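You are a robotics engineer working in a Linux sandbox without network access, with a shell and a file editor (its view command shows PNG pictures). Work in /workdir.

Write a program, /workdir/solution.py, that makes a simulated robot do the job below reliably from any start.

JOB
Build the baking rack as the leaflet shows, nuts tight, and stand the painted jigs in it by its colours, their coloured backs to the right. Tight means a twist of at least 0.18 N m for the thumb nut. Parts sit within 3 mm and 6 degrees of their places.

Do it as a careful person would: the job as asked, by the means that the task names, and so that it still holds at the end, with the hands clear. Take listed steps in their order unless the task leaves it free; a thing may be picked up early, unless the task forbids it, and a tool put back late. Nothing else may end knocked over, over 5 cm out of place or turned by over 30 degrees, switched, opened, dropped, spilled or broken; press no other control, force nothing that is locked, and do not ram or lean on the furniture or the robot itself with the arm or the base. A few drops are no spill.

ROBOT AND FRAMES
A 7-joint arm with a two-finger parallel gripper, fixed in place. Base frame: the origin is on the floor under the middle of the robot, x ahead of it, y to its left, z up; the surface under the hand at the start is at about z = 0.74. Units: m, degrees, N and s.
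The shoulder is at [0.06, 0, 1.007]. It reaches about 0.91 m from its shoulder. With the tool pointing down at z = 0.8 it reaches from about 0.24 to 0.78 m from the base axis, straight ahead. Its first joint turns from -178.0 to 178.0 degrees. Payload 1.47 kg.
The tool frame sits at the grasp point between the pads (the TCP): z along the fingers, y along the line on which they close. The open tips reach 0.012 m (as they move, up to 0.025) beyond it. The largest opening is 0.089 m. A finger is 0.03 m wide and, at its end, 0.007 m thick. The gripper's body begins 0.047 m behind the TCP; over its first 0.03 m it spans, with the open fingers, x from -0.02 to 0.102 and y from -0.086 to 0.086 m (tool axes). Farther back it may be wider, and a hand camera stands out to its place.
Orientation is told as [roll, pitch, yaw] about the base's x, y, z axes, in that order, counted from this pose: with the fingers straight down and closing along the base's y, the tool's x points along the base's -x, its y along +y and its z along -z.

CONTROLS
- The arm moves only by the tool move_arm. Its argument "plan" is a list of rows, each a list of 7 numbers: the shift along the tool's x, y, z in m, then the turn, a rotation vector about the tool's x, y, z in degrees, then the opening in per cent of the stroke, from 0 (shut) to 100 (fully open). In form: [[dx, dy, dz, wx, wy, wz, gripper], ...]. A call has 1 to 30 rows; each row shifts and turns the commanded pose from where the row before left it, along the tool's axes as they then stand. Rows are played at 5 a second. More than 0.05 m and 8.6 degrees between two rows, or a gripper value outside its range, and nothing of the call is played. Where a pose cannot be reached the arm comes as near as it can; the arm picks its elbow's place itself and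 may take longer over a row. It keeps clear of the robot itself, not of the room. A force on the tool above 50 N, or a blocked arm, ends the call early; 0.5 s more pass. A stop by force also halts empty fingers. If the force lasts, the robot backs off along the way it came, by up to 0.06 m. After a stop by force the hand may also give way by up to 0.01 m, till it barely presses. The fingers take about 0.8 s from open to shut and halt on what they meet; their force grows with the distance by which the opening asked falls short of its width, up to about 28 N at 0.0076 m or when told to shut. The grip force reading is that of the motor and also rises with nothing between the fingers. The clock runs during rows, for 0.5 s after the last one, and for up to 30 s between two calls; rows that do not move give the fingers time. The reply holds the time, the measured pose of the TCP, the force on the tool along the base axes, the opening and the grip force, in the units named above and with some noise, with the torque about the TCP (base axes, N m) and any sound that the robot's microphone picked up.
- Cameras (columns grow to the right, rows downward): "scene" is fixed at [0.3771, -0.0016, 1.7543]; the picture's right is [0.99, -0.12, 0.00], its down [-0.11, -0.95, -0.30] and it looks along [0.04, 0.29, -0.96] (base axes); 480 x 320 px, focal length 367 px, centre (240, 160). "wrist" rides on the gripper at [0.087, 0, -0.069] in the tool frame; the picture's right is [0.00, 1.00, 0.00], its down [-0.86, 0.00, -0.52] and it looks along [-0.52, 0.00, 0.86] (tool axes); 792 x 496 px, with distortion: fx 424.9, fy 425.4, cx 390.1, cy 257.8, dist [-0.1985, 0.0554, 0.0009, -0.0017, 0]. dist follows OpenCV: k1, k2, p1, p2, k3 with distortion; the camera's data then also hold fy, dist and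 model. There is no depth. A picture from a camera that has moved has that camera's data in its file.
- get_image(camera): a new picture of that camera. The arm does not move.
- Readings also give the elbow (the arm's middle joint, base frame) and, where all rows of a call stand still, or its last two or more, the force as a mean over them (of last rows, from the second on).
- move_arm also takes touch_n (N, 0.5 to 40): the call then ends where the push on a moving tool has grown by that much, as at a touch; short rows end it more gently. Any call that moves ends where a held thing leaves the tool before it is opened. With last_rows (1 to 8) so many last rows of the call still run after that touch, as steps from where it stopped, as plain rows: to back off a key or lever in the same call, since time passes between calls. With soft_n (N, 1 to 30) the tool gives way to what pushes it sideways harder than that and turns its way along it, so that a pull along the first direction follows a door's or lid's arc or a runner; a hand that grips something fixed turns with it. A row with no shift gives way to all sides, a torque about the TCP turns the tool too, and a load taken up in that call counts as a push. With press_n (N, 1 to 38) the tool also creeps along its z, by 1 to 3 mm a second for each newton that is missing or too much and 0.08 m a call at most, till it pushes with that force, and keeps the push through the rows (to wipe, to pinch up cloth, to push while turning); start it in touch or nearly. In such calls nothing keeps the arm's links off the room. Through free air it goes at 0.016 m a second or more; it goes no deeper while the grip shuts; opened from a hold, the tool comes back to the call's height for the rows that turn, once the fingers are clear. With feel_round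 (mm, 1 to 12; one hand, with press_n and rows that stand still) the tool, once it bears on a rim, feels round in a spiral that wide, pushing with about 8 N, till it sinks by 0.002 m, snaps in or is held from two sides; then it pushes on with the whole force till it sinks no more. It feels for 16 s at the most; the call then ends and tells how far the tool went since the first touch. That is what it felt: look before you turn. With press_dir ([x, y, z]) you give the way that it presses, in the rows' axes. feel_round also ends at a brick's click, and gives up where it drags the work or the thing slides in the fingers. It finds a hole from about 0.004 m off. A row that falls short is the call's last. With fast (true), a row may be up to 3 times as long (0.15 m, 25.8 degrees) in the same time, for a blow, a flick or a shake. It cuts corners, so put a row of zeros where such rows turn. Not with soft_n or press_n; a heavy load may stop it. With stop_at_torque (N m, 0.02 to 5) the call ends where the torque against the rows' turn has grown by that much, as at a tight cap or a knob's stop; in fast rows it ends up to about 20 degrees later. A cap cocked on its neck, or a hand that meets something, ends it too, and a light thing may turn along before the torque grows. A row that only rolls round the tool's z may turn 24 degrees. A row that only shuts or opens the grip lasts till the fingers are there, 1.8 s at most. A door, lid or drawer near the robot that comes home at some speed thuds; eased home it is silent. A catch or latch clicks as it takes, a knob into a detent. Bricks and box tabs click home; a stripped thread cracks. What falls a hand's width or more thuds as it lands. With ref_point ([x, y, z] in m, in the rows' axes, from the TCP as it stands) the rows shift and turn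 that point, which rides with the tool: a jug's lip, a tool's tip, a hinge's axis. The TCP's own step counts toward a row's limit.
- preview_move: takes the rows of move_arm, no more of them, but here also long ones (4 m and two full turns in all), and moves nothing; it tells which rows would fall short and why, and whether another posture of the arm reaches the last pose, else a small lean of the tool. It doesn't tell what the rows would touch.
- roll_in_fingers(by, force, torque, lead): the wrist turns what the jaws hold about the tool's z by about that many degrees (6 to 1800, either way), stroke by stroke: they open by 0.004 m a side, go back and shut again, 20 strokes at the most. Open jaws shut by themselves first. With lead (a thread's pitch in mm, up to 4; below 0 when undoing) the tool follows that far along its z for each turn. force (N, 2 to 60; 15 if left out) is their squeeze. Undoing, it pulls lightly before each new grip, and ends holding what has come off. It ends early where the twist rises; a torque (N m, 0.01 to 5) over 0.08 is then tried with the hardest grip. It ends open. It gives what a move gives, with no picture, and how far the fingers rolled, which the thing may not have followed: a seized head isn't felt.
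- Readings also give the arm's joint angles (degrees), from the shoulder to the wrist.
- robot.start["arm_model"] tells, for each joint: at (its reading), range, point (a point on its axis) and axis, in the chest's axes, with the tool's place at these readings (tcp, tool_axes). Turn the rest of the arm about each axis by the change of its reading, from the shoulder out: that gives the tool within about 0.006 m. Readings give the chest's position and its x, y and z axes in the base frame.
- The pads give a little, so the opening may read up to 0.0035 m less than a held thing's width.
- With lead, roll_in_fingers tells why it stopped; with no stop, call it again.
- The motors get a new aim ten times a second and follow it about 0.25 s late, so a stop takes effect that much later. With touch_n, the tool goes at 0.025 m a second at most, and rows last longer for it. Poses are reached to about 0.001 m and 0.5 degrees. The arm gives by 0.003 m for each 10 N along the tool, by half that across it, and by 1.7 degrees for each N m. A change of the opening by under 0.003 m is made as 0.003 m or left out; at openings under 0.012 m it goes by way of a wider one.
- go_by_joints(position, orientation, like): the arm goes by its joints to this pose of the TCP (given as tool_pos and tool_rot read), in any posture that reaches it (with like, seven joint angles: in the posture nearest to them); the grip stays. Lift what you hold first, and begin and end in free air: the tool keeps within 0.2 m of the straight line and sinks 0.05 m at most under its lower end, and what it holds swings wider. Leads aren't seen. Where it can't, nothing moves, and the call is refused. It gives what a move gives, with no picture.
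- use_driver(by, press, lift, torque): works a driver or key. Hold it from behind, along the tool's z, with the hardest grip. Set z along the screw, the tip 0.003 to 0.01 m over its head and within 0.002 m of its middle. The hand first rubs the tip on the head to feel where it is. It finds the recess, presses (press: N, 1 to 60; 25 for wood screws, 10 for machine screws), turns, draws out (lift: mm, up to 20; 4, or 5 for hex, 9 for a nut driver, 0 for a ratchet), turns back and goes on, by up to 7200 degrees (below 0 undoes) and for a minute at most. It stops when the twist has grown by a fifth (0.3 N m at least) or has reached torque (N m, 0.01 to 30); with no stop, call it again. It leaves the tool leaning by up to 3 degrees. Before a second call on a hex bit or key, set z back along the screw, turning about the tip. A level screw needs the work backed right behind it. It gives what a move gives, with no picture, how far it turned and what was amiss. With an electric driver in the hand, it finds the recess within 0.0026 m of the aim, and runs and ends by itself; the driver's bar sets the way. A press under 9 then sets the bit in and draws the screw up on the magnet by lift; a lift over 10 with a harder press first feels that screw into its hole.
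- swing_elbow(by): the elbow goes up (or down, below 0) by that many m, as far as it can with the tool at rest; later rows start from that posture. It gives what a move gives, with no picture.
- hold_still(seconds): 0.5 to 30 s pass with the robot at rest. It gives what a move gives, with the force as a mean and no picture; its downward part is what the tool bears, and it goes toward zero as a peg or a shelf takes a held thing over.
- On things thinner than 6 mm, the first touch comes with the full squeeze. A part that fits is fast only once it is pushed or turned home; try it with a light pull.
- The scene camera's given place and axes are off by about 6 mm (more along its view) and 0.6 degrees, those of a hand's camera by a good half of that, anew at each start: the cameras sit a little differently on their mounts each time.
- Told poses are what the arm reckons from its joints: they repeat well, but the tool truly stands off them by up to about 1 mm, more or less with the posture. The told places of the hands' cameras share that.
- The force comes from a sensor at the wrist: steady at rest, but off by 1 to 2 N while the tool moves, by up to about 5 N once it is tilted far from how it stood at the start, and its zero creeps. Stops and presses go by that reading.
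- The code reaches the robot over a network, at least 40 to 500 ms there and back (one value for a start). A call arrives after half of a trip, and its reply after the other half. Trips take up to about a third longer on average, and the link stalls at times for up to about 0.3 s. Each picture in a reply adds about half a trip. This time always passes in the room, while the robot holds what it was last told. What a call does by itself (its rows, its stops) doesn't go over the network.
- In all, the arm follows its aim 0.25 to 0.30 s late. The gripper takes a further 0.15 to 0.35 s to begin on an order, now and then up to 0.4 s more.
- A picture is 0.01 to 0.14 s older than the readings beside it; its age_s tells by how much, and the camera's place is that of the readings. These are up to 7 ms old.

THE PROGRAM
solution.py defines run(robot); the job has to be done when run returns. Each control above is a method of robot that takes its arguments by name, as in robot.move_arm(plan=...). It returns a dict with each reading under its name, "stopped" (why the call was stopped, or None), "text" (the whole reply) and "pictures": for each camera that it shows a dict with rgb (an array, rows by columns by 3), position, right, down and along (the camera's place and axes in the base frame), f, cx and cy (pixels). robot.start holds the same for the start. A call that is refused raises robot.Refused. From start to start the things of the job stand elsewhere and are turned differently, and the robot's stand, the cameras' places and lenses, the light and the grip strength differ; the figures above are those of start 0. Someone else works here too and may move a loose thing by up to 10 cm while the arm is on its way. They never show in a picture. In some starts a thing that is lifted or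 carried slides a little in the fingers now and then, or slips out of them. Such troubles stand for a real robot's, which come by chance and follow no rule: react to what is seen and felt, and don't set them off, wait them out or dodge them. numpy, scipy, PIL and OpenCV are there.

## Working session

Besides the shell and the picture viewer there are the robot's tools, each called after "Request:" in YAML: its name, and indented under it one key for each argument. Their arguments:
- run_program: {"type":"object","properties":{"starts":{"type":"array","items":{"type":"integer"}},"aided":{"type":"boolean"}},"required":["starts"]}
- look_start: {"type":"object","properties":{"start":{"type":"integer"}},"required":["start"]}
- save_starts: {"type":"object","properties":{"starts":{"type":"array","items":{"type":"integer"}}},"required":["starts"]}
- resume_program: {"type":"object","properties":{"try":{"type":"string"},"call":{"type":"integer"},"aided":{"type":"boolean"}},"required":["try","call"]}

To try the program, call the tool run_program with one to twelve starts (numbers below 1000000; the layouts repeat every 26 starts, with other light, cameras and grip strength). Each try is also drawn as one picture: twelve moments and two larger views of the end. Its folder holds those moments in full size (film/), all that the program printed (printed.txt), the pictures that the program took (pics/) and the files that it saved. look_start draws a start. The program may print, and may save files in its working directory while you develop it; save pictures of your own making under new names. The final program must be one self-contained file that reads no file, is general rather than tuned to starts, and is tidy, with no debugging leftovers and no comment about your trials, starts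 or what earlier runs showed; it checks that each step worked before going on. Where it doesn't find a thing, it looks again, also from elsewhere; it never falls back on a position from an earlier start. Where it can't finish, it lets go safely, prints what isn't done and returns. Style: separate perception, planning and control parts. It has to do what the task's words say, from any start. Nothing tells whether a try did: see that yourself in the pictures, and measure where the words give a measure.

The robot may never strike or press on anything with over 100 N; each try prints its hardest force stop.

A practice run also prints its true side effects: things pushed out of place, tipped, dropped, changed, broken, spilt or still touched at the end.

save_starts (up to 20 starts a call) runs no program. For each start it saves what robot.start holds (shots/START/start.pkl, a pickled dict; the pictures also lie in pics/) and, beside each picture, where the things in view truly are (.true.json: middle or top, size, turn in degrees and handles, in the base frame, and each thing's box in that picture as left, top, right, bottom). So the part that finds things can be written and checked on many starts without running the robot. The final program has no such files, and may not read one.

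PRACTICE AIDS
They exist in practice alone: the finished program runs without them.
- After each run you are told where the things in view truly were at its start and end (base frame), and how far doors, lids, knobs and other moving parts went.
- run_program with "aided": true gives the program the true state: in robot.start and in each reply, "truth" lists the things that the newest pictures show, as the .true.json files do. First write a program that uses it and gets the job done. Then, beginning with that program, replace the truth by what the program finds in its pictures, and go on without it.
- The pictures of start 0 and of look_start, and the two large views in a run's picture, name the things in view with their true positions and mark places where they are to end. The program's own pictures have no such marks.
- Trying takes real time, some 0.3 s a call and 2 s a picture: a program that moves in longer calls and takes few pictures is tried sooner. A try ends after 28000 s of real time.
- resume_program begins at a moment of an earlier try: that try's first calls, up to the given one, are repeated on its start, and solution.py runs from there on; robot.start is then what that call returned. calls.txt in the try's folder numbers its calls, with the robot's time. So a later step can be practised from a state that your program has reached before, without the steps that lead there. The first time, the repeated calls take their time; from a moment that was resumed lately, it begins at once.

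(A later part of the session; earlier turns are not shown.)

Request:
run_program:
  starts: [91,79,96,95,102,86,93,82,84,90,87,101]
  aided: true

```text
start 91: the program ran to its end; ended at 700 s after 412 calls; force stops 4, the hardest at 50 N; side effects: none; picture: runs/021_start91/film.png
truly, at the start (base frame, m): baking stand middle [0.59, 0.216, 0.779], turned -45.0 degrees; slotted bar middle [0.463, 0.033, 0.754], turned 147.0 degrees; short spacer middle [0.488, 0.161, 0.752], turned 98.0 degrees; short spacer middle [0.579, -0.052, 0.752], turned -105.0 degrees; slotted bar middle [0.479, 0.101, 0.754], turned 137.0 degrees; long spacer middle [0.862, 0.026, 0.765], turned 29.0 degrees; long spacer middle [0.541, 0.087, 0.765], turned 69.0 degrees; blue bait fish jig middle [0.441, 0.392, 0.784], turned -50.0 degrees; bronze bait fish jig middle [0.342, 0.367, 0.784], turned -50.0 degrees; pink bait fish jig middle [0.533, 0.381, 0.746], turned 10.0 degrees; bronze bait fish jig middle [0.377, 0.396, 0.784], turned -50.0 degrees; blue bait fish jig middle [0.329, 0.185, 0.745], turned 133.0 degrees; bronze bait fish jig middle [0.59, 0.568, 0.745], turned 95.0 degrees; green bait fish jig middle [0.455, 0.227, 0.747], turned -63.0 degrees; pink bait fish jig middle [0.242, 0.248, 0.745], turned -140.0 degrees; green bait fish jig middle [0.413, 0.426, 0.784], turned -50.0 degrees
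truly, at the end (base frame, m): baking stand middle [0.59, 0.216, 0.779], turned -45.0 degrees; slotted bar middle [0.463, 0.033, 0.754], turned 147.0 degrees; short spacer middle [0.488, 0.161, 0.752], turned 98.0 degrees; slotted bar middle [0.479, 0.101, 0.754], turned 137.0 degrees; long spacer middle [0.862, 0.026, 0.765], turned 29.0 degrees; long spacer middle [0.541, 0.087, 0.765], turned 69.0 degrees; blue bait fish jig middle [0.441, 0.392, 0.785], turned -50.0 degrees; bronze bait fish jig middle [0.342, 0.367, 0.785], turned -50.0 degrees; pink bait fish jig middle [0.533, 0.381, 0.746], turned 10.0 degrees; bronze bait fish jig middle [0.377, 0.396, 0.785], turned -50.0 degrees; blue bait fish jig middle [0.456, 0.335, 0.745], turned 117.0 degrees; green bait fish jig middle [0.455, 0.227, 0.747], turned -63.0 degrees; pink bait fish jig middle [0.242, 0.248, 0.745], turned -140.0 degrees; green bait fish jig middle [0.413, 0.426, 0.785], turned -50.0 degrees; bronze bait fish jig middle [0.37, 0.333, 0.785], turned -50.0 degrees; thumb nut middle [0.622, -0.016, 0.759], turned -45.0 degrees
TIME
cpu 38 pics 47 undone 20

start 79: the program ran to its end; ended at 701 s after 406 calls; force stops 1, the hardest at 50 N; side effects: bake jig low1 is still touched; picture: runs/021_start79/film.png
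truly, at the start (base frame, m): baking stand middle [0.535, 0.382, 0.779], turned -48.0 degrees; slotted bar middle [0.368, 0.198, 0.754], turned -62.0 degrees; short spacer middle [0.74, 0.178, 0.752], turned -114.0 degrees; short spacer middle [0.697, 0.096, 0.752], turned -117.0 degrees; slotted bar middle [0.416, 0.25, 0.754], turned -46.0 degrees; long spacer middle [0.718, 0.119, 0.765], turned -52.0 degrees; long spacer middle [0.469, 0.06, 0.765], turned -98.0 degrees; blue bait fish jig middle [0.372, 0.486, 0.784], turned -45.0 degrees; bronze bait fish jig middle [0.22, 0.4, 0.745], turned 33.0 degrees; pink bait fish jig middle [0.404, 0.518, 0.784], turned -45.0 degrees; bronze bait fish jig middle [0.308, 0.484, 0.784], turned -45.0 degrees; blue bait fish jig middle [0.237, 0.304, 0.745], turned 67.0 degrees; bronze bait fish jig middle [0.354, 0.625, 0.743], turned 85.0 degrees; green bait fish jig middle [0.425, 0.322, 0.745], turned -170.0 degrees; pink bait fish jig middle [0.187, 0.366, 0.745], turned 120.0 degrees; green bait fish jig middle [0.34, 0.517, 0.784], turned -45.0 degrees
truly, at the end (base frame, m): baking stand middle [0.535, 0.382, 0.779], turned -48.0 degrees; slotted bar middle [0.368, 0.198, 0.754], turned -62.0 degrees; short spacer middle [0.74, 0.178, 0.752], turned -114.0 degrees; short spacer middle [0.697, 0.096, 0.752], turned -117.0 degrees; slotted bar middle [0.416, 0.25, 0.754], turned -46.0 degrees; long spacer middle [0.718, 0.119, 0.765], turned -52.0 degrees; long spacer middle [0.469, 0.06, 0.765], turned -98.0 degrees; blue bait fish jig middle [0.372, 0.486, 0.785], turned -45.0 degrees; bronze bait fish jig middle [0.22, 0.4, 0.745], turned 33.0 degrees; pink bait fish jig middle [0.404, 0.518, 0.784],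 turned -45.0 degrees; bronze bait fish jig middle [0.308, 0.484, 0.785], turned -45.0 degrees; bronze bait fish jig middle [0.354, 0.625, 0.743], turned 85.0 degrees; green bait fish jig middle [0.392, 0.331, 0.747], turned -170.0 degrees; green bait fish jig middle [0.34, 0.517, 0.784], turned -45.0 degrees; bronze bait fish jig middle [0.306, 0.42, 0.785], turned -45.0 degrees; thumb nut middle [0.507, 0.037, 0.747], turned -134.0 degrees
TIME
cpu 32 pics 46 undone 20

start 96: the program ran to its end; ended at 701 s after 422 calls; force stops 0; side effects: none; picture: runs/021_start96/film.png
truly, at the start (base frame, m): baking stand middle [0.52, -0.115, 0.779], turned -90.0 degrees; slotted bar middle [0.369, -0.129, 0.754], turned -87.0 degrees; short spacer middle [0.284, -0.101, 0.752], turned 122.0 degrees; short spacer middle [0.276, -0.314, 0.752], turned 126.0 degrees; slotted bar middle [0.38, 0.174, 0.754], turned -173.0 degrees; long spacer middle [0.327, -0.273, 0.765], turned 79.0 degrees; long spacer middle [0.42, -0.259, 0.765], turned 64.0 degrees; blue bait fish jig middle [0.472, 0.038, 0.745], turned 78.0 degrees; bronze bait fish jig middle [0.414, 0.125, 0.784], turned -90.0 degrees; pink bait fish jig middle [0.615, -0.006, 0.745], turned -9.0 degrees; bronze bait fish jig middle [0.46, 0.125, 0.784], turned -90.0 degrees; blue bait fish jig middle [0.377, 0.023, 0.745], turned -108.0 degrees; bronze bait fish jig middle [0.618, 0.143, 0.745], turned 100.0 degrees; green bait fish jig middle [0.46, 0.081, 0.784], turned -90.0 degrees; pink bait fish jig middle [0.289, 0.105, 0.745], turned 105.0 degrees; green bait fish jig middle [0.506, 0.125, 0.784], turned -90.0 degrees
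truly, at the end (base frame, m): baking stand middle [0.52, -0.115, 0.779], turned -90.0 degrees; slotted bar middle [0.369, -0.129, 0.754], turned -87.0 degrees; short spacer middle [0.284, -0.101, 0.752], turned 122.0 degrees; short spacer middle [0.276, -0.314, 0.752], turned 126.0 degrees; slotted bar middle [0.38, 0.174, 0.754], turned -173.0 degrees; long spacer middle [0.327, -0.273, 0.765], turned 79.0 degrees; long spacer middle [0.42, -0.259, 0.765], turned 64.0 degrees; blue bait fish jig middle [0.472, 0.038, 0.745], turned 78.0 degrees; bronze bait fish jig middle [0.414, 0.125, 0.785], turned -90.0 degrees; pink bait fish jig middle [0.615, -0.006, 0.745], turned -9.0 degrees; bronze bait fish jig middle [0.46, 0.125, 0.785], turned -90.0 degrees; blue bait fish jig middle [0.377, 0.023, 0.745], turned -108.0 degrees; bronze bait fish jig middle [0.658, 0.163, 0.745], turned 90.0 degrees; green bait fish jig middle [0.46, 0.081, 0.785], turned -90.0 degrees; pink bait fish jig middle [0.289, 0.105, 0.745], turned 105.0 degrees; green bait fish jig middle [0.506, 0.125, 0.785], turned -90.0 degrees
TIME
cpu 50 pics 47 undone 20

start 95: the program ran to its end; ended at 701 s after 384 calls; force stops 1, the hardest at 50 N; side effects: bake jig high1 is still touched; picture: runs/021_start95/film.png
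truly, at the start (base frame, m): baking stand middle [0.521, 0.308, 0.779], turned -43.0 degrees; slotted bar middle [0.421, 0.113, 0.754], turned -54.0 degrees; short spacer middle [0.343, 0.258, 0.752], turned -163.0 degrees; short spacer middle [0.749, 0.229, 0.764], turned -14.0 degrees; slotted bar middle [0.47, 0.231, 0.754], turned -45.0 degrees; long spacer middle [0.66, 0.344, 0.765], turned 26.0 degrees; long spacer middle [0.779, 0.143, 0.765], turned -21.0 degrees; blue bait fish jig middle [0.438, 0.458, 0.745], turned -29.0 degrees; bronze bait fish jig middle [0.24, 0.364, 0.745], turned -130.0 degrees; pink bait fish jig middle [0.425, 0.532, 0.784], turned -38.0 degrees; bronze bait fish jig middle [0.333, 0.486, 0.784], turned -38.0 degrees; blue bait fish jig middle [0.273, 0.276, 0.745], turned 81.0 degrees; bronze bait fish jig middle [0.39, 0.559, 0.784], turned -38.0 degrees; green bait fish jig middle [0.368, 0.459, 0.784], turned -38.0 degrees; pink bait fish jig middle [0.195, 0.328, 0.745], turned -143.0 degrees; green bait fish jig middle [0.362, 0.523, 0.784], turned -38.0 degrees
truly, at the end (base frame, m): baking stand middle [0.521, 0.308, 0.779], turned -43.0 degrees; slotted bar middle [0.421, 0.113, 0.754], turned -54.0 degrees; short spacer middle [0.343, 0.258, 0.752], turned -163.0 degrees; short spacer middle [0.749, 0.229, 0.764], turned -14.0 degrees; slotted bar middle [0.47, 0.231, 0.754], turned -45.0 degrees; long spacer middle [0.66, 0.344, 0.765], turned 26.0 degrees; long spacer middle [0.779, 0.143, 0.765], turned -21.0 degrees; blue bait fish jig middle [0.438, 0.458, 0.745], turned -29.0 degrees; bronze bait fish jig middle [0.273, 0.345, 0.745], turned -130.0 degrees; pink bait fish jig middle [0.425, 0.532,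 0.784], turned -38.0 degrees; bronze bait fish jig middle [0.333, 0.486, 0.784], turned -38.0 degrees; blue bait fish jig middle [0.273, 0.276, 0.745], turned 81.0 degrees; bronze bait fish jig middle [0.39, 0.559, 0.784], turned -38.0 degrees; green bait fish jig middle [0.368, 0.459, 0.784], turned -38.0 degrees; pink bait fish jig middle [0.195, 0.328, 0.745], turned -143.0 degrees; green bait fish jig middle [0.362, 0.523, 0.784], turned -38.0 degrees
TIME
cpu 25 pics 43 undone 20

start 102: the program ran to its end; ended at 701 s after 381 calls; force stops 2, the hardest at 50 N; side effects: bake jig low2 is still touched; picture: runs/021_start102/film.png
truly, at the start (base frame, m): baking stand middle [0.597, 0.42, 0.779], turned -45.0 degrees; slotted bar middle [0.443, 0.269, 0.754], turned -37.0 degrees; short spacer middle [0.45, 0.443, 0.752], turned -10.0 degrees; short spacer middle [0.537, 0.146, 0.752], turned -2.0 degrees; slotted bar middle [0.496, 0.329, 0.754], turned -46.0 degrees; long spacer middle [0.6, 0.54, 0.765], turned 16.0 degrees; long spacer middle [0.712, 0.134, 0.765], turned -49.0 degrees; blue bait fish jig middle [0.442, 0.556, 0.784], turned -45.0 degrees; bronze bait fish jig middle [0.346, 0.522, 0.784], turned -45.0 degrees; pink bait fish jig middle [0.503, 0.612, 0.745], turned -137.0 degrees; bronze bait fish jig middle [0.379, 0.555, 0.784], turned -45.0 degrees; blue bait fish jig middle [0.331, 0.418, 0.745], turned 51.0 degrees; bronze bait fish jig middle [0.449, 0.706, 0.745], turned 30.0 degrees; green bait fish jig middle [0.41, 0.524, 0.784], turned -45.0 degrees; pink bait fish jig middle [0.261, 0.455, 0.745], turned -134.0 degrees; green bait fish jig middle [0.382, 0.645, 0.745], turned 80.0 degrees
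truly, at the end (base frame, m): baking stand middle [0.597, 0.42, 0.779], turned -45.0 degrees; slotted bar middle [0.443, 0.269, 0.754], turned -37.0 degrees; short spacer middle [0.45, 0.443, 0.752], turned -10.0 degrees; short spacer middle [0.537, 0.146, 0.752], turned -2.0 degrees; slotted bar middle [0.496, 0.329, 0.754], turned -46.0 degrees; long spacer middle [0.6, 0.54, 0.765], turned 16.0 degrees; long spacer middle [0.712, 0.134, 0.765], turned -49.0 degrees; blue bait fish jig middle [0.442, 0.556, 0.784], turned -45.0 degrees; bronze bait fish jig middle [0.346, 0.522, 0.784], turned -45.0 degrees; pink bait fish jig middle [0.503, 0.612, 0.745], turned -137.0 degrees; bronze bait fish jig middle [0.379, 0.555, 0.784], turned -45.0 degrees; blue bait fish jig middle [0.331, 0.418, 0.745], turned 51.0 degrees; bronze bait fish jig middle [0.449, 0.706, 0.745], turned 30.0 degrees; green bait fish jig middle [0.41, 0.524, 0.784], turned -45.0 degrees; pink bait fish jig middle [0.258, 0.45, 0.745], turned -138.0 degrees; green bait fish jig middle [0.382, 0.645, 0.745], turned 80.0 degrees
TIME
cpu 28 pics 43 undone 20

start 86: the program ran to its end; ended at 801 s after 413 calls; force stops 0; side effects: bake nut high0 is still touched; picture: runs/021_start86/film.png
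truly, at the start (base frame, m): baking stand middle [0.661, 0.286, 0.779], turned -45.0 degrees; slotted bar middle [0.552, 0.159, 0.754], turned -46.0 degrees; short spacer middle [0.532, 0.092, 0.752], turned -48.0 degrees; short spacer middle [0.911, 0.19, 0.752], turned 82.0 degrees; slotted bar middle [0.593, 0.194, 0.754], turned -42.0 degrees; long spacer middle [0.772, 0.308, 0.765], turned -70.0 degrees; long spacer middle [0.874, 0.061, 0.765], turned -34.0 degrees; blue bait fish jig middle [0.513, 0.415, 0.784], turned -45.0 degrees; bronze bait fish jig middle [0.417, 0.381, 0.784], turned -45.0 degrees; pink bait fish jig middle [0.587, 0.448, 0.745], turned 37.0 degrees; bronze bait fish jig middle [0.43, 0.445, 0.745], turned -59.0 degrees; blue bait fish jig middle [0.367, 0.27, 0.745], turned -133.0 degrees; bronze bait fish jig middle [0.483, 0.529, 0.745], turned 127.0 degrees; green bait fish jig middle [0.48, 0.382, 0.784], turned -45.0 degrees; pink bait fish jig middle [0.347, 0.398, 0.745], turned 71.0 degrees; green bait fish jig middle [0.482, 0.446, 0.784], turned -45.0 degrees
truly, at the end (base frame, m): baking stand middle [0.629, 0.273, 0.779], turned -54.0 degrees; slotted bar middle [0.658, 0.295, 0.794], turned -54.0 degrees; slotted bar middle [0.599, 0.252, 0.768], turned -54.0 degrees; blue bait fish jig middle [0.513, 0.415, 0.785], turned -45.0 degrees; bronze bait fish jig middle [0.417, 0.381, 0.785], turned -45.0 degrees; pink bait fish jig middle [0.445, 0.196, 0.745], turned -148.0 degrees; bronze bait fish jig middle [0.43, 0.445, 0.745], turned -59.0 degrees; blue bait fish jig middle [0.367, 0.27, 0.745], turned -133.0 degrees; bronze bait fish jig middle [0.483, 0.529, 0.745], turned 127.0 degrees; green bait fish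 jig middle [0.48, 0.382, 0.785], turned -45.0 degrees; pink bait fish jig middle [0.347, 0.398, 0.745], turned 71.0 degrees; green bait fish jig middle [0.482, 0.446, 0.785], turned -45.0 degrees; bronze bait fish jig middle [0.448, 0.35, 0.785], turned -45.0 degrees; thumb nut middle [0.644, -0.005, 0.747], turned -170.0 degrees; thumb nut middle [0.702, -0.029, 0.747], turned -26.0 degrees; thumb nut middle [0.529, 0.143, 0.893], turned -43.0 degrees
TIME
cpu 136 pics 120 undone 14

start 93: the program ran to its end; ended at 843 s after 334 calls; force stops 0; side effects: none; picture: runs/021_start93/film.png
truly, at the start (base frame, m): baking stand middle [0.476, 0.329, 0.779], turned -44.0 degrees; slotted bar middle [0.309, 0.192, 0.754], turned -46.0 degrees; short spacer middle [0.394, 0.066, 0.752], turned -151.0 degrees; short spacer middle [0.516, -0.006, 0.752], turned 135.0 degrees; slotted bar middle [0.407, 0.233, 0.754], turned -51.0 degrees; long spacer middle [0.445, 0.013, 0.765], turned 59.0 degrees; long spacer middle [0.461, 0.083, 0.765], turned 102.0 degrees; blue bait fish jig middle [0.336, 0.45, 0.784], turned -45.0 degrees; bronze bait fish jig middle [0.209, 0.436, 0.745], turned -55.0 degrees; pink bait fish jig middle [0.377, 0.534, 0.745], turned 58.0 degrees; bronze bait fish jig middle [0.237, 0.449, 0.747], turned -33.0 degrees; blue bait fish jig middle [0.289, 0.324, 0.745], turned -31.0 degrees; bronze bait fish jig middle [0.338, 0.514, 0.784], turned -45.0 degrees; green bait fish jig middle [0.304, 0.418, 0.784], turned -45.0 degrees; pink bait fish jig middle [0.157, 0.305, 0.745], turned 95.0 degrees; green bait fish jig middle [0.273, 0.507, 0.745], turned -53.0 degrees
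truly, at the end (base frame, m): baking stand middle [0.475, 0.329, 0.779], turned -44.0 degrees; slotted bar middle [0.499, 0.356, 0.794], turned -44.0 degrees; slotted bar middle [0.449, 0.304, 0.768], turned 136.0 degrees; long spacer middle [0.576, 0.281, 0.773], turned 46.0 degrees; long spacer middle [0.424, 0.429, 0.773], turned 69.0 degrees; pink bait fish jig middle [0.157, 0.305, 0.745], turned 95.0 degrees; thumb nut middle [0.576, 0.282, 0.815], turned -52.0 degrees; thumb nut middle [0.489, 0.036, 0.747], turned -108.0 degrees; thumb nut middle [0.653, 0.07, 0.747], turned -55.0 degrees; spacer board middle [0.615, 0.164, 0.749], turned -41.0 degrees; leaflet middle [0.635, 0.473, 0.873], turned -45.0 degrees; lure skirt middle [0.78, 0.059, 0.773], turned -45.0 degrees; wire stop middle [0.735, 0.014, 0.763], turned -45.0 degrees; cooling block middle [0.293, 0.428, 0.755], turned -45.0 degrees; lure parts board middle [0.735, -0.028, 0.761], turned -45.0 degrees; spinner blade middle [0.713, -0.053, 0.772], turned -45.0 degrees
TIME
cpu 85 pics 105 undone 13

start 82: the program ran to its end; ended at 107 s after 42 calls; force stops 0; side effects: none; picture: runs/021_start82/film.png
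truly, at the start (base frame, m): baking stand middle [0.598, 0.259, 0.779], turned -44.0 degrees; slotted bar middle [0.425, 0.06, 0.754], turned 133.0 degrees; short spacer middle [0.729, -0.09, 0.752], turned 151.0 degrees; short spacer middle [0.662, -0.141, 0.752], turned -92.0 degrees; slotted bar middle [0.526, 0.147, 0.754], turned -52.0 degrees; long spacer middle [0.554, -0.078, 0.765], turned -81.0 degrees; long spacer middle [0.561, -0.015, 0.765], turned 78.0 degrees; blue bait fish jig middle [0.442, 0.344, 0.784], turned -45.0 degrees; bronze bait fish jig middle [0.293, 0.313, 0.745], turned 157.0 degrees; pink bait fish jig middle [0.499, 0.428, 0.745], turned 83.0 degrees; bronze bait fish jig middle [0.379, 0.343, 0.784], turned -45.0 degrees; blue bait fish jig middle [0.306, 0.173, 0.745], turned -119.0 degrees; bronze bait fish jig middle [0.49, 0.507, 0.745], turned 80.0 degrees; green bait fish jig middle [0.41, 0.312, 0.784], turned -45.0 degrees; pink bait fish jig middle [0.269, 0.279, 0.747], turned -54.0 degrees; green bait fish jig middle [0.411, 0.375, 0.784], turned -45.0 degrees
truly, at the end (base frame, m): baking stand middle [0.598, 0.259, 0.779], turned -44.0 degrees; slotted bar middle [0.472, 0.109, 0.754], turned 133.0 degrees; short spacer middle [0.729, -0.09, 0.752], turned 151.0 degrees; short spacer middle [0.662, -0.141, 0.752], turned -92.0 degrees; slotted bar middle [0.526, 0.147, 0.754], turned -52.0 degrees; long spacer middle [0.554, -0.078, 0.765], turned -81.0 degrees; long spacer middle [0.561, -0.015, 0.765], turned 78.0 degrees; blue bait fish jig middle [0.442, 0.344, 0.784], turned -45.0 degrees; pink bait fish jig middle [0.499, 0.428, 0.745], turned 83.0 degrees; blue bait fish jig middle [0.306, 0.173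, 0.745], turned -119.0 degrees; bronze bait fish jig middle [0.49, 0.507, 0.745], turned 80.0 degrees; green bait fish jig middle [0.41, 0.312, 0.784], turned -45.0 degrees; pink bait fish jig middle [0.269, 0.279, 0.747], turned -54.0 degrees; green bait fish jig middle [0.411, 0.375, 0.784], turned -45.0 degrees; thumb nut middle [0.618, 0.022, 0.759], turned -140.0 degrees; thumb nut middle [0.64, -0.067, 0.751], turned 180.0 degrees
e.part)
  File "solution.py", line 4500, in g
    try: r=f(self,*a,**k)
           ~^^^^^^^^^^^^^
  File "solution.py", line 2483, in approach
    self.confirm(move, planned)
    ~~~~~~~~~~~~^^^^^^^^^^^^^^^
  File "solution.py", line 2500, in confirm
    raise Stale(planned[:3, 3])
<run_path>.Stale

cpu 35 pics 20 undone 20

start 84: the program ran to its end; ended at 801 s after 359 calls; force stops 0; side effects: bake nut low0 is still touched; picture: runs/021_start84/film.png
truly, at the start (base frame, m): baking stand middle [0.592, 0.316, 0.779], turned 137.0 degrees; slotted bar middle [0.443, 0.154, 0.754], turned -63.0 degrees; short spacer middle [0.769, 0.233, 0.752], turned -20.0 degrees; short spacer middle [0.523, 0.238, 0.752], turned -124.0 degrees; slotted bar middle [0.505, 0.195, 0.754], turned -45.0 degrees; long spacer middle [0.722, 0.095, 0.777], turned 139.0 degrees; long spacer middle [0.663, 0.171, 0.765], turned -33.0 degrees; blue bait fish jig middle [0.442, 0.415, 0.785], turned -45.0 degrees; bronze bait fish jig middle [0.346, 0.381, 0.784], turned -45.0 degrees; pink bait fish jig middle [0.548, 0.459, 0.754], turned 13.0 degrees; bronze bait fish jig middle [0.379, 0.413, 0.784], turned -45.0 degrees; blue bait fish jig middle [0.345, 0.317, 0.785], turned -45.0 degrees; bronze bait fish jig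 middle [0.515, 0.576, 0.745], turned -63.0 degrees; green bait fish jig middle [0.41, 0.382, 0.785], turned -45.0 degrees; pink bait fish jig middle [0.274, 0.365, 0.745], turned 160.0 degrees; green bait fish jig middle [0.411, 0.446, 0.784], turned -45.0 degrees
truly, at the end (base frame, m): baking stand middle [0.592, 0.316, 0.779], turned 136.0 degrees; slotted bar middle [0.616, 0.341, 0.768], turned -44.0 degrees; slotted bar middle [0.567, 0.29, 0.794], turned -44.0 degrees; long spacer middle [0.491, 0.363, 0.773], turned -112.0 degrees; blue bait fish jig middle [0.442, 0.415, 0.785], turned -45.0 degrees; bronze bait fish jig middle [0.346, 0.381, 0.785], turned -45.0 degrees; pink bait fish jig middle [0.537, 0.084, 0.745], turned -150.0 degrees; bronze bait fish jig middle [0.379, 0.413, 0.785], turned -45.0 degrees; blue bait fish jig middle [0.345, 0.317, 0.785], turned -45.0 degrees; bronze bait fish jig middle [0.515, 0.576, 0.745], turned -63.0 degrees; green bait fish jig middle [0.41, 0.382, 0.785], turned -45.0 degrees; pink bait fish jig middle [0.274, 0.365, 0.745], turned 160.0 degrees; green bait fish jig middle [0.411, 0.446, 0.785], turned -45.0 degrees; bronze bait fish jig middle [0.356, 0.279, 0.745], turned 83.0 degrees; thumb nut middle [0.454, 0.193, 0.748], turned 58.0 degrees; thumb nut middle [0.617, -0.069, 0.747], turned -82.0 degrees
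TIME
cpu 109 pics 105 undone 13

start 90: the program ran to its end; ended at 849 s after 395 calls; force stops 0; side effects: none; picture: runs/021_start90/film.png
truly, at the start (base frame, m): baking stand middle [0.547, 0.309, 0.779], turned -45.0 degrees; slotted bar middle [0.391, 0.153, 0.754], turned -40.0 degrees; short spacer middle [0.579, 0.418, 0.752], turned 50.0 degrees; short spacer middle [0.792, 0.196, 0.747], turned -46.0 degrees; slotted bar middle [0.463, 0.25, 0.754], turned -49.0 degrees; long spacer middle [0.723, 0.272, 0.765], turned 34.0 degrees; long spacer middle [0.482, 0.161, 0.765], turned -5.0 degrees; blue bait fish jig middle [0.452, 0.426, 0.745], turned -29.0 degrees; bronze bait fish jig middle [0.311, 0.416, 0.784], turned -45.0 degrees; pink bait fish jig middle [0.498, 0.491, 0.745], turned -116.0 degrees; bronze bait fish jig middle [0.303, 0.478, 0.746], turned 104.0 degrees; blue bait fish jig middle [0.262, 0.306, 0.745], turned -179.0 degrees; bronze bait fish jig middle [0.491, 0.554, 0.746], turned -6.0 degrees; green bait fish jig middle [0.374, 0.418, 0.784], turned -45.0 degrees; pink bait fish jig middle [0.233, 0.407, 0.745], turned 11.0 degrees; green bait fish jig middle [0.347, 0.506, 0.745], turned -67.0 degrees
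truly, at the end (base frame, m): baking stand middle [0.547, 0.309, 0.779], turned -45.0 degrees; slotted bar middle [0.572, 0.334, 0.794], turned -45.0 degrees; short spacer middle [0.447, 0.359, 0.76], turned 97.0 degrees; slotted bar middle [0.522, 0.283, 0.768], turned -45.0 degrees; long spacer middle [0.647, 0.259, 0.773], turned 22.0 degrees; long spacer middle [0.497, 0.41, 0.773], turned 52.0 degrees; pink bait fish jig middle [0.442, 0.546, 0.745], turned -115.0 degrees; bronze bait fish jig middle [0.303, 0.478, 0.746], turned 104.0 degrees; bronze bait fish jig middle [0.491, 0.554, 0.745], turned -8.0 degrees; green bait fish jig middle [0.374, 0.418, 0.785], turned -45.0 degrees; green bait fish jig middle [0.347, 0.506, 0.745], turned -67.0 degrees; thumb nut middle [0.556, 0.116, 0.752], turned 44.0 degrees; thumb nut middle [0.66, 0.008, 0.747], turned 167.0 degrees; thumb nut middle [0.498, 0.409, 0.818], turned -158.0 degrees; thumb nut middle [0.7, 0.095, 0.759], turned -47.0 degrees; cooling block middle [0.364, 0.428, 0.755], turned -45.0 degrees
TIME
cpu 129 pics 121 undone 14

start 87: the program ran to its end; ended at 815 s after 357 calls; force stops 0; side effects: bake spacer low1 is still touched; picture: runs/021_start87/film.png
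truly, at the start (base frame, m): baking stand middle [0.661, 0.216, 0.779], turned -45.0 degrees; slotted bar middle [0.535, 0.072, 0.754], turned 143.0 degrees; short spacer middle [0.852, -0.02, 0.747], turned -137.0 degrees; short spacer middle [0.909, 0.001, 0.752], turned -33.0 degrees; slotted bar middle [0.576, 0.137, 0.754], turned -43.0 degrees; long spacer middle [0.926, 0.082, 0.765], turned 45.0 degrees; long spacer middle [0.835, 0.17, 0.765], turned -10.0 degrees; blue bait fish jig middle [0.514, 0.345, 0.784], turned -45.0 degrees; bronze bait fish jig middle [0.381, 0.322, 0.745], turned 148.0 degrees; pink bait fish jig middle [0.591, 0.367, 0.745], turned 1.0 degrees; bronze bait fish jig middle [0.449, 0.343, 0.784], turned -45.0 degrees; blue bait fish jig middle [0.335, 0.163, 0.743], turned -177.0 degrees; bronze bait fish jig middle [0.514, 0.408, 0.784], turned -45.0 degrees; green bait fish jig middle [0.524, 0.317, 0.771], turned -178.0 degrees; pink bait fish jig middle [0.368, 0.243, 0.745], turned 46.0 degrees; green bait fish jig middle [0.482, 0.375, 0.784], turned -45.0 degrees
truly, at the end (base frame, m): baking stand middle [0.66, 0.214, 0.779], turned -44.0 degrees; slotted bar middle [0.535, 0.072, 0.754], turned 143.0 degrees; short spacer middle [0.852, -0.02, 0.747], turned -137.0 degrees; short spacer middle [0.558, 0.262, 0.76], turned 1.0 degrees; slotted bar middle [0.576, 0.137, 0.754], turned -43.0 degrees; long spacer middle [0.608, 0.313, 0.773], turned 70.0 degrees; long spacer middle [0.777, 0.171, 0.774], turned -23.0 degrees; blue bait fish jig middle [0.514, 0.345, 0.784], turned -45.0 degrees; bronze bait fish jig middle [0.381, 0.322, 0.745], turned 148.0 degrees; bronze bait fish jig middle [0.449, 0.343,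 0.785], turned -45.0 degrees; bronze bait fish jig middle [0.514, 0.408, 0.785], turned -45.0 degrees; green bait fish jig middle [0.524, 0.317, 0.771], turned -178.0 degrees; pink bait fish jig middle [0.368, 0.243, 0.745], turned 46.0 degrees; green bait fish jig middle [0.482, 0.375, 0.785], turned -45.0 degrees; bronze bait fish jig middle [0.448, 0.279, 0.785], turned -45.0 degrees; thumb nut middle [0.7, -0.084, 0.76], turned -101.0 degrees
TIME
cpu 171 pics 115 undone 19

start 101: the program ran to its end; ended at 802 s after 381 calls; force stops 0; side effects: none; picture: runs/021_start101/film.png
truly, at the start (base frame, m): baking stand middle [0.59, 0.357, 0.779], turned -45.0 degrees; slotted bar middle [0.447, 0.244, 0.754], turned -42.0 degrees; short spacer middle [0.622, 0.197, 0.752], turned 165.0 degrees; short spacer middle [0.722, 0.199, 0.764], turned -162.0 degrees; slotted bar middle [0.505, 0.266, 0.754], turned -45.0 degrees; long spacer middle [0.68, 0.248, 0.751], turned -131.0 degrees; long spacer middle [0.746, 0.269, 0.777], turned 4.0 degrees; blue bait fish jig middle [0.442, 0.486, 0.784], turned -45.0 degrees; bronze bait fish jig middle [0.308, 0.488, 0.745], turned 171.0 degrees; pink bait fish jig middle [0.548, 0.53, 0.745], turned -136.0 degrees; bronze bait fish jig middle [0.353, 0.536, 0.745], turned 160.0 degrees; blue bait fish jig middle [0.345, 0.388, 0.784], turned -45.0 degrees; bronze bait fish jig middle [0.43, 0.637, 0.743], turned 105.0 degrees; green bait fish jig middle [0.41, 0.453, 0.784], turned -45.0 degrees; pink bait fish jig middle [0.309, 0.369, 0.745], turned 55.0 degrees; green bait fish jig middle [0.411, 0.517, 0.784], turned -45.0 degrees
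truly, at the end (base frame, m): baking stand middle [0.582, 0.355, 0.779], turned -45.0 degrees; slotted bar middle [0.447, 0.244, 0.754], turned -42.0 degrees; short spacer middle [0.482, 0.406, 0.76], turned 123.0 degrees; slotted bar middle [0.555, 0.33, 0.768], turned -45.0 degrees; long spacer middle [0.682, 0.305, 0.773], turned -99.0 degrees; long spacer middle [0.533, 0.456, 0.773], turned -21.0 degrees; blue bait fish jig middle [0.442, 0.486, 0.785], turned -45.0 degrees; pink bait fish jig middle [0.311, 0.314, 0.745], turned 61.0 degrees; bronze bait fish jig middle [0.353, 0.536, 0.745], turned 160.0 degrees; blue bait fish jig middle [0.345, 0.388, 0.785], turned -45.0 degrees; bronze bait fish jig middle [0.43, 0.637, 0.743], turned 105.0 degrees; green bait fish jig middle [0.41, 0.453, 0.785], turned -45.0 degrees; pink bait fish jig middle [0.309, 0.369, 0.745], turned 55.0 degrees; green bait fish jig middle [0.411, 0.517, 0.785], turned -45.0 degrees; bronze bait fish jig middle [0.48, 0.154, 0.745], turned 61.0 degrees; thumb nut middle [0.593, 0.085, 0.752], turned 133.0 degrees
TIME
cpu 126 pics 115 undone 15
```

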